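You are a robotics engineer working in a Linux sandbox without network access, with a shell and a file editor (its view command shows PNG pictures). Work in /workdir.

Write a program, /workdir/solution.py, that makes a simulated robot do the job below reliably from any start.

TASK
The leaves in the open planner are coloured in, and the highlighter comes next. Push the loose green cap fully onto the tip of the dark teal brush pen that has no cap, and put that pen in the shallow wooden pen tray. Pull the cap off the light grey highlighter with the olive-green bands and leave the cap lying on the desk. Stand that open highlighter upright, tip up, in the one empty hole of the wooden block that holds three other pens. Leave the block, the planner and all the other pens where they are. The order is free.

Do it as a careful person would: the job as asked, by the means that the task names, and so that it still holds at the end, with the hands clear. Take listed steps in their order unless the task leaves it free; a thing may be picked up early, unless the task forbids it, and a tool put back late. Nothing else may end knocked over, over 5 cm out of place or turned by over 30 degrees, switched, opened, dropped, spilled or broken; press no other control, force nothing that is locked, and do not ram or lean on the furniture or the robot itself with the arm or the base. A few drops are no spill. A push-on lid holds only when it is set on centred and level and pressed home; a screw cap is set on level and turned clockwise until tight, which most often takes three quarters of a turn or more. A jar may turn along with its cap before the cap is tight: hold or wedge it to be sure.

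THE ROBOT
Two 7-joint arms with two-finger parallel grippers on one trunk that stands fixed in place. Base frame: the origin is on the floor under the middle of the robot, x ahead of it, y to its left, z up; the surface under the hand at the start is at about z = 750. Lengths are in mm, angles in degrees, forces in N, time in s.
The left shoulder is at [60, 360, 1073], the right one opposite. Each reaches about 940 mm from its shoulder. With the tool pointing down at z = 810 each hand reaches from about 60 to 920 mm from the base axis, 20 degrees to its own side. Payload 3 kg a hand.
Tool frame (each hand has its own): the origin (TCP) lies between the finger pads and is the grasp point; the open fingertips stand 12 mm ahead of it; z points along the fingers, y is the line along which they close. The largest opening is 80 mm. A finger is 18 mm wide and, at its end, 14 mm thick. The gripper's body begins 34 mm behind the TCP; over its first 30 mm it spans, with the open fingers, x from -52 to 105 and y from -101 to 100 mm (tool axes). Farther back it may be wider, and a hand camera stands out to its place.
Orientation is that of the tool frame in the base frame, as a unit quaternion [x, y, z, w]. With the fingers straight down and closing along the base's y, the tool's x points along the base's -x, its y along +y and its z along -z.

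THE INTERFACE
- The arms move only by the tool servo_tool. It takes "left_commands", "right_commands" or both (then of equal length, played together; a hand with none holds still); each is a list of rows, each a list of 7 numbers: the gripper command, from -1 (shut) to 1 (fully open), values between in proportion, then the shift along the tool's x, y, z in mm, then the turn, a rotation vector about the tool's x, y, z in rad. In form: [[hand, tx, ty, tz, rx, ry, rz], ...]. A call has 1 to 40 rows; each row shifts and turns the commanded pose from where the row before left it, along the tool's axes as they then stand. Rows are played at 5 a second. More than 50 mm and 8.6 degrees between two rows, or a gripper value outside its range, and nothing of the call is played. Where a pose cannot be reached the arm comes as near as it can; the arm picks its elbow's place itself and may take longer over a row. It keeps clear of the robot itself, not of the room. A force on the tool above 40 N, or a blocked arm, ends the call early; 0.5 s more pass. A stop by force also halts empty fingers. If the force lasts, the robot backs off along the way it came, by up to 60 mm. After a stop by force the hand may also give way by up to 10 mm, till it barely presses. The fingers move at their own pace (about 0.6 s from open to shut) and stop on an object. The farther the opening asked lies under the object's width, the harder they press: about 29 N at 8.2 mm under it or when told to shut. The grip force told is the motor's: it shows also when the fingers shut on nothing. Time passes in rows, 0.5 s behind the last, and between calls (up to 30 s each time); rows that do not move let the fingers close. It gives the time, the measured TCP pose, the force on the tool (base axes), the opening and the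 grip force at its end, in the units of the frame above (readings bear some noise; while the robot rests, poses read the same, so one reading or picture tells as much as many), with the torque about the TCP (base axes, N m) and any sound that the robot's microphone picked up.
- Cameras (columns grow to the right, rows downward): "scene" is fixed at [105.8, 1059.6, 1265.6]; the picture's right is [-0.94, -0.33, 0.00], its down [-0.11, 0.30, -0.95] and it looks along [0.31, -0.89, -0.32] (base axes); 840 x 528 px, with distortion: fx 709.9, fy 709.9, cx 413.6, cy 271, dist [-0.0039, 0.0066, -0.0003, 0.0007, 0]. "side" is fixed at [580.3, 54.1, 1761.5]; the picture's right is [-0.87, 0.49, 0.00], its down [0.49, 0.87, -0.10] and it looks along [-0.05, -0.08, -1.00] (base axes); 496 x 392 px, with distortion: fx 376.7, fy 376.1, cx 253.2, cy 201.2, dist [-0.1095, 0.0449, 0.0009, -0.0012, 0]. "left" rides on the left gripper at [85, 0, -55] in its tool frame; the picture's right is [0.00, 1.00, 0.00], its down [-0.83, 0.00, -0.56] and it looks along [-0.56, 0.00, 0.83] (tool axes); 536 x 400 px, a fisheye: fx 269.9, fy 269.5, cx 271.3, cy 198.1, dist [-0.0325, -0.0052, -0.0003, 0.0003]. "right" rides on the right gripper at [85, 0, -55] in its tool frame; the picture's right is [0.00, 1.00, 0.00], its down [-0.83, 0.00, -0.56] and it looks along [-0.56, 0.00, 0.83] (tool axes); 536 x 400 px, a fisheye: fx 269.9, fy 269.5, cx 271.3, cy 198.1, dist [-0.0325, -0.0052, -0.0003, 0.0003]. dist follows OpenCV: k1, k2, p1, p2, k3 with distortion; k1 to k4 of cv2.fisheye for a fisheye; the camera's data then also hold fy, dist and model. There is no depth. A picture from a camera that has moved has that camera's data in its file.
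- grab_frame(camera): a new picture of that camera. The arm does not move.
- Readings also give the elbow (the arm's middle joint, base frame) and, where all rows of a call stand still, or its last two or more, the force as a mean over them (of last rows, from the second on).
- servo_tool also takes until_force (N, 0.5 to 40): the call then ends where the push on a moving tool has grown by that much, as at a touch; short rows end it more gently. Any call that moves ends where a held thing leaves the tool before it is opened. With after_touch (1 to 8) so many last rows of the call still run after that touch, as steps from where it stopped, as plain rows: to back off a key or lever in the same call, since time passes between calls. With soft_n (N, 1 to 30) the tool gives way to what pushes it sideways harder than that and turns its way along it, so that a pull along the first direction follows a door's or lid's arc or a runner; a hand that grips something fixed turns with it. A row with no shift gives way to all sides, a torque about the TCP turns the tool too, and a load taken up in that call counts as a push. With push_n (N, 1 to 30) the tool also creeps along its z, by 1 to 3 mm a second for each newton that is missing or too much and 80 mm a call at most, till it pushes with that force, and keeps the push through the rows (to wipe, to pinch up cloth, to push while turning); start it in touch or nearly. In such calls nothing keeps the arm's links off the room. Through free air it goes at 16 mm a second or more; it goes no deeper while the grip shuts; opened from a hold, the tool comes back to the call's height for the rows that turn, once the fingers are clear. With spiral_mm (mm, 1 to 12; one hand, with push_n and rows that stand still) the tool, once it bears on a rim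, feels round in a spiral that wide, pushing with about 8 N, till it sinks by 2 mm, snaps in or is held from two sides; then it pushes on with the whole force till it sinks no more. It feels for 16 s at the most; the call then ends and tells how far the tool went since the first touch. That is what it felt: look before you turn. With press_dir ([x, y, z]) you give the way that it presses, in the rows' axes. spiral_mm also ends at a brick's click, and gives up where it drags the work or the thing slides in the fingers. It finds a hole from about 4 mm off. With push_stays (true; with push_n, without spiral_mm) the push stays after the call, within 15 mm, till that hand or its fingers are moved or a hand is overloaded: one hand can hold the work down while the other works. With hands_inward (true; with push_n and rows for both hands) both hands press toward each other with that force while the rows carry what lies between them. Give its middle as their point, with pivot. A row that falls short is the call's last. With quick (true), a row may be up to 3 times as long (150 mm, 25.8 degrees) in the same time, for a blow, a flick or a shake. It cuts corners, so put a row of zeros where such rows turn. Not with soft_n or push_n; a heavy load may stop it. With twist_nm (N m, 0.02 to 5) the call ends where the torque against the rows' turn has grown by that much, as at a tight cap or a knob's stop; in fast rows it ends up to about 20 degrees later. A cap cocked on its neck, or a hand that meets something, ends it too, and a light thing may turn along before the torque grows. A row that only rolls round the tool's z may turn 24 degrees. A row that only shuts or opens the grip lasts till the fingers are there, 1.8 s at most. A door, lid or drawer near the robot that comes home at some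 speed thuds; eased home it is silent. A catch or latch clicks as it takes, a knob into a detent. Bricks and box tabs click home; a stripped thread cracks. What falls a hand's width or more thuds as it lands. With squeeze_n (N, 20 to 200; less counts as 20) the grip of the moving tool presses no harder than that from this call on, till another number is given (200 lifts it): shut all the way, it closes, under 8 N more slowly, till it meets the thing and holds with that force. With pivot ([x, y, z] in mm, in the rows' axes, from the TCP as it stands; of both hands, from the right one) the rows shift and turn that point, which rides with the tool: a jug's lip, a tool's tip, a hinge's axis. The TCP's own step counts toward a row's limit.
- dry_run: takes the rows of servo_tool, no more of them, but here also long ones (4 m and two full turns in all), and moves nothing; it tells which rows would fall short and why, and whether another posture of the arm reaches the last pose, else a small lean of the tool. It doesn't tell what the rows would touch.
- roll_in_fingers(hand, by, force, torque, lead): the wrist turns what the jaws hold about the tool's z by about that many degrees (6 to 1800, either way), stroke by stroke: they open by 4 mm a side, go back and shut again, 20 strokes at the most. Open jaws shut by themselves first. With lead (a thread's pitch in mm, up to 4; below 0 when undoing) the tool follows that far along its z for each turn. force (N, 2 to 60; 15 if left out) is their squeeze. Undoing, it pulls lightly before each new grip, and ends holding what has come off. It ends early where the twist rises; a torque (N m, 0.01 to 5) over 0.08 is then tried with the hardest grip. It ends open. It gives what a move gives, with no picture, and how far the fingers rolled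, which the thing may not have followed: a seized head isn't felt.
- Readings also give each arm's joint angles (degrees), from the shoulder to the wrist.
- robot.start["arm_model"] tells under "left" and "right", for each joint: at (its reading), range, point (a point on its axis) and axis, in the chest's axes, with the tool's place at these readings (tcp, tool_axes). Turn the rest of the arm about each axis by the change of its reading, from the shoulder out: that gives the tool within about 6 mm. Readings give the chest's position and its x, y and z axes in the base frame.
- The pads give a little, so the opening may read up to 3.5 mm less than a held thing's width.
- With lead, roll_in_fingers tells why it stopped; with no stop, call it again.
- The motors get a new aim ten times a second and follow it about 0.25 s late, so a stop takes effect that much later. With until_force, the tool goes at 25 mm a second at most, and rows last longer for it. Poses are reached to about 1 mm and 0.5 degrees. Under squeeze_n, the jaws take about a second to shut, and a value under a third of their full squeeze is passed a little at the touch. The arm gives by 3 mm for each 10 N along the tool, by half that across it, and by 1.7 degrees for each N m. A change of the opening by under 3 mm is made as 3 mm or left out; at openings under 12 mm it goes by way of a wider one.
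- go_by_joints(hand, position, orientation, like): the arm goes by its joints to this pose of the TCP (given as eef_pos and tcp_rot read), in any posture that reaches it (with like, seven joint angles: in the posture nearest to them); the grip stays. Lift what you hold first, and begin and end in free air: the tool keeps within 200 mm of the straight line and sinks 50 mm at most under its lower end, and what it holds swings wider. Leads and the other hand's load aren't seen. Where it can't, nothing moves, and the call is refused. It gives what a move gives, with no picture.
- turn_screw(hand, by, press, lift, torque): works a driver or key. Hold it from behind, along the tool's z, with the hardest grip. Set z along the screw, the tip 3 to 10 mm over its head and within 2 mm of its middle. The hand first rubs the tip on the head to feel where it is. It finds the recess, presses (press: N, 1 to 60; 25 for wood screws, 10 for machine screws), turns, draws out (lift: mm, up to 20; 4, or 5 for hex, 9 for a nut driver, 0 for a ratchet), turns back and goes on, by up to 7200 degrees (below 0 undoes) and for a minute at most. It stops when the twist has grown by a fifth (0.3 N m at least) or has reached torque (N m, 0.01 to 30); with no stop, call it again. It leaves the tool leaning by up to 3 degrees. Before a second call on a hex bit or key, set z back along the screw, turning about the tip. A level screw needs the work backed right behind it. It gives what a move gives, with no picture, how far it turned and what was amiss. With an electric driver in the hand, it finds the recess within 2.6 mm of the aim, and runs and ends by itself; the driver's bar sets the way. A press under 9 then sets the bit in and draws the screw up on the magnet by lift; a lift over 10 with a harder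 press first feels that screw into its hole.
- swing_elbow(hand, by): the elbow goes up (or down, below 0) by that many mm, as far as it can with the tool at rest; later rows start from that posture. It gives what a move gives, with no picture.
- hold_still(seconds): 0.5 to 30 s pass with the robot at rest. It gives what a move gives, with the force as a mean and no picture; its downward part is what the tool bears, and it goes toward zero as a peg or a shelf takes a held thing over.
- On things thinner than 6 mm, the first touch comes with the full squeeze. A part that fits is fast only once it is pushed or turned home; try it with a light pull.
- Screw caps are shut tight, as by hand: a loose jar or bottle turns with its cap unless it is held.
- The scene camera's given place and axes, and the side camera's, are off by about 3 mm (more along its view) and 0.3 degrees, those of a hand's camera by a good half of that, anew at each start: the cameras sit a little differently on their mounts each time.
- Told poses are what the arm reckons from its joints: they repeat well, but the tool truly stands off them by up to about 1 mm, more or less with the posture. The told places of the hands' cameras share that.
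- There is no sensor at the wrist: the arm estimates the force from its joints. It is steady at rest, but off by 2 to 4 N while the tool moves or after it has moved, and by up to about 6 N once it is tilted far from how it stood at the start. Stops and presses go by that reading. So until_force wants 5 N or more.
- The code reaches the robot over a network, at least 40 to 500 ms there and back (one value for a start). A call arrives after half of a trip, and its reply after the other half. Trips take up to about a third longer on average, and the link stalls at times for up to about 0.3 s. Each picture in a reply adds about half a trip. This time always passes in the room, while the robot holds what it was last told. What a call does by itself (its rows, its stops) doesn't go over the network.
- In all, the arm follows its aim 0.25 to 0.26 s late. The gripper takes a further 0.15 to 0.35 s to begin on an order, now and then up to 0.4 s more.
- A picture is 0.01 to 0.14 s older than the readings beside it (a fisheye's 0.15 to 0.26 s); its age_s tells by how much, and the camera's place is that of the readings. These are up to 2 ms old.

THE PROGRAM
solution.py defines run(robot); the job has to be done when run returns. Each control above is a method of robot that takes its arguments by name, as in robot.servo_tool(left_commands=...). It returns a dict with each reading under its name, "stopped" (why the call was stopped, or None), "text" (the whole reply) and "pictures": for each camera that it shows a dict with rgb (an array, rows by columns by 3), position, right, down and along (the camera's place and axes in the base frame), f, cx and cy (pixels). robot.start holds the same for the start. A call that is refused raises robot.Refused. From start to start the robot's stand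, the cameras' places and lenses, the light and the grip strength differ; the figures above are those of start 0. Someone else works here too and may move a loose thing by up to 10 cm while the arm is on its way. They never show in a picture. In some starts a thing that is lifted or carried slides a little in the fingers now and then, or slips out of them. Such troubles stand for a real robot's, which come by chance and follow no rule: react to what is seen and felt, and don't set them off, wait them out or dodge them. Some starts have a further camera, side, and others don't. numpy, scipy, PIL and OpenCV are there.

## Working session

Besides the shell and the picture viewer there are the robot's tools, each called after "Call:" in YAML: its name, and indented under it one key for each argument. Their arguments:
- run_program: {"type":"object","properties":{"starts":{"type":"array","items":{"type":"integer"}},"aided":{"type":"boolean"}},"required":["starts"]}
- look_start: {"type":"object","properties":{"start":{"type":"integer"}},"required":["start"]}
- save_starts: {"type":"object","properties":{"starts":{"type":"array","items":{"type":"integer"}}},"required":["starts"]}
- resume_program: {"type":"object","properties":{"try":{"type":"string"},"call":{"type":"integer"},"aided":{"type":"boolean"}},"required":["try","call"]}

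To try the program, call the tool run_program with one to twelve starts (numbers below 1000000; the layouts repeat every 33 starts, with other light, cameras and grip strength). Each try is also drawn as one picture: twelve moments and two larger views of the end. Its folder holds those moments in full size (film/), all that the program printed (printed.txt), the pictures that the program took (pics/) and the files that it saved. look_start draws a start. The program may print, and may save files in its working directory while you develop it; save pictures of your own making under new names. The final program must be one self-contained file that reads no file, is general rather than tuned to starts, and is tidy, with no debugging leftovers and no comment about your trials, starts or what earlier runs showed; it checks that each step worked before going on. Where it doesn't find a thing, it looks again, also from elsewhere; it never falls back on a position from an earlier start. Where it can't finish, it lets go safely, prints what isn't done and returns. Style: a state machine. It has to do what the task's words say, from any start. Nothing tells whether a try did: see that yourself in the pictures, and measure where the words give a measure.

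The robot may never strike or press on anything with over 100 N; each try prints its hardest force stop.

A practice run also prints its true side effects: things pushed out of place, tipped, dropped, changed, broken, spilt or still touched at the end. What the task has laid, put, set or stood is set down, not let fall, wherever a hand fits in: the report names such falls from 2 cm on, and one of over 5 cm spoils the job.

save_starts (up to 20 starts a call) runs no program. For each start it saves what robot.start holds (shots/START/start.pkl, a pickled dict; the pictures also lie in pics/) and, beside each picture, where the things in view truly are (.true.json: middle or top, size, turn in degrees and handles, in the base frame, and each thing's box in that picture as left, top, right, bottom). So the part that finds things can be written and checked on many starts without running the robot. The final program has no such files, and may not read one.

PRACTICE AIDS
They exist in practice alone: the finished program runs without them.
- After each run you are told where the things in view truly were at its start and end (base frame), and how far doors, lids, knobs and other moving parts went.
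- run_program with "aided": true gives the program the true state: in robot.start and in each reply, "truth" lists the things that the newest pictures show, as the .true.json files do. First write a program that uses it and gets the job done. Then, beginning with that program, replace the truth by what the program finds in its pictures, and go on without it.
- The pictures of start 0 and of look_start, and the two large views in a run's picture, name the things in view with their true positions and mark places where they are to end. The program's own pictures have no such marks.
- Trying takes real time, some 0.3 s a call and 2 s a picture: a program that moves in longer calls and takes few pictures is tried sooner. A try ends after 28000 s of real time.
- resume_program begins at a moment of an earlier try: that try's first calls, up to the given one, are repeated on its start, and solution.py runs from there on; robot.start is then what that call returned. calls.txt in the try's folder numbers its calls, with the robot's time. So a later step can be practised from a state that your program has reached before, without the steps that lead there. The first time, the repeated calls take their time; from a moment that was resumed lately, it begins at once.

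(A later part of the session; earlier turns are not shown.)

View /workdir/view/a.png

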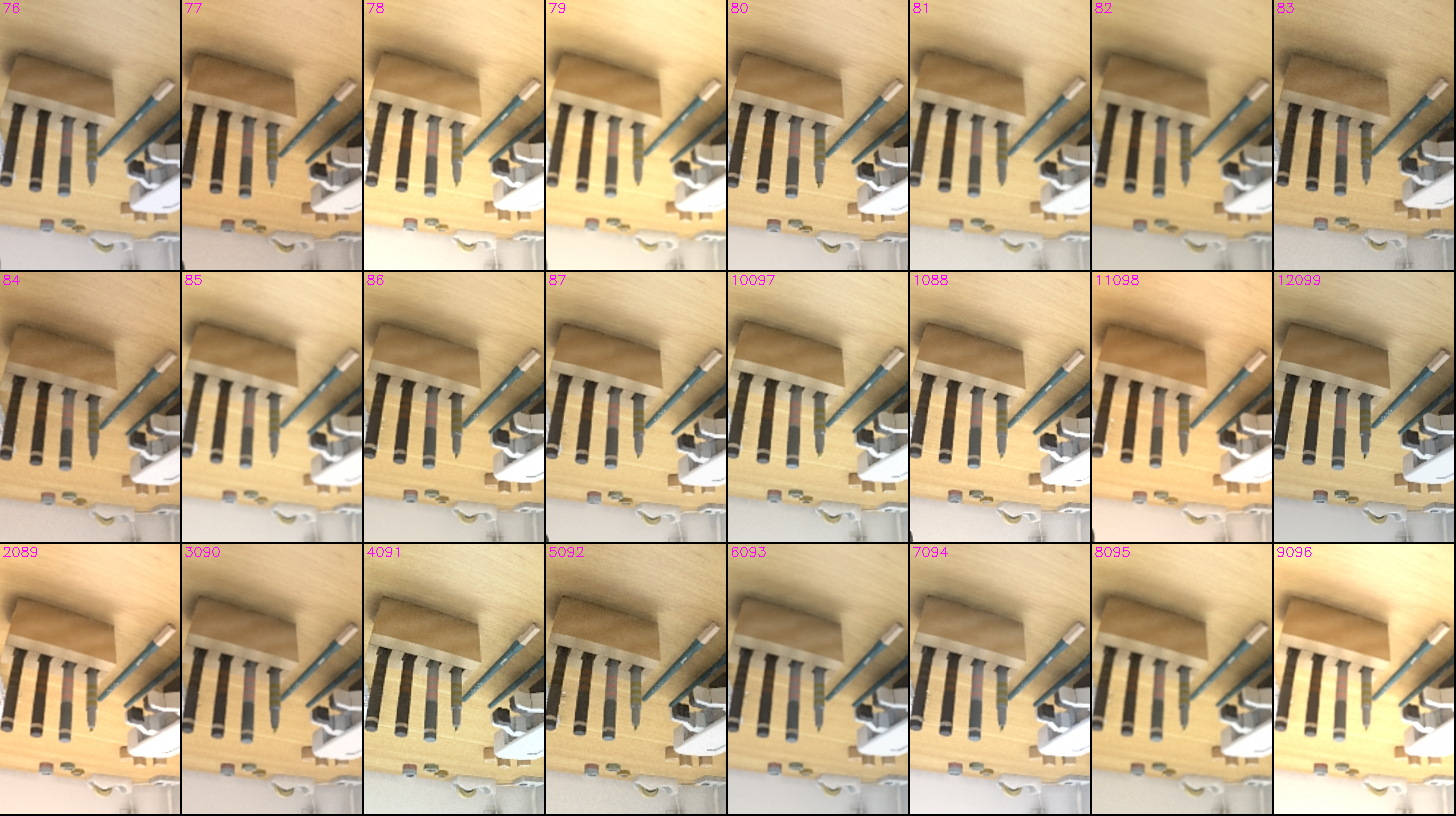

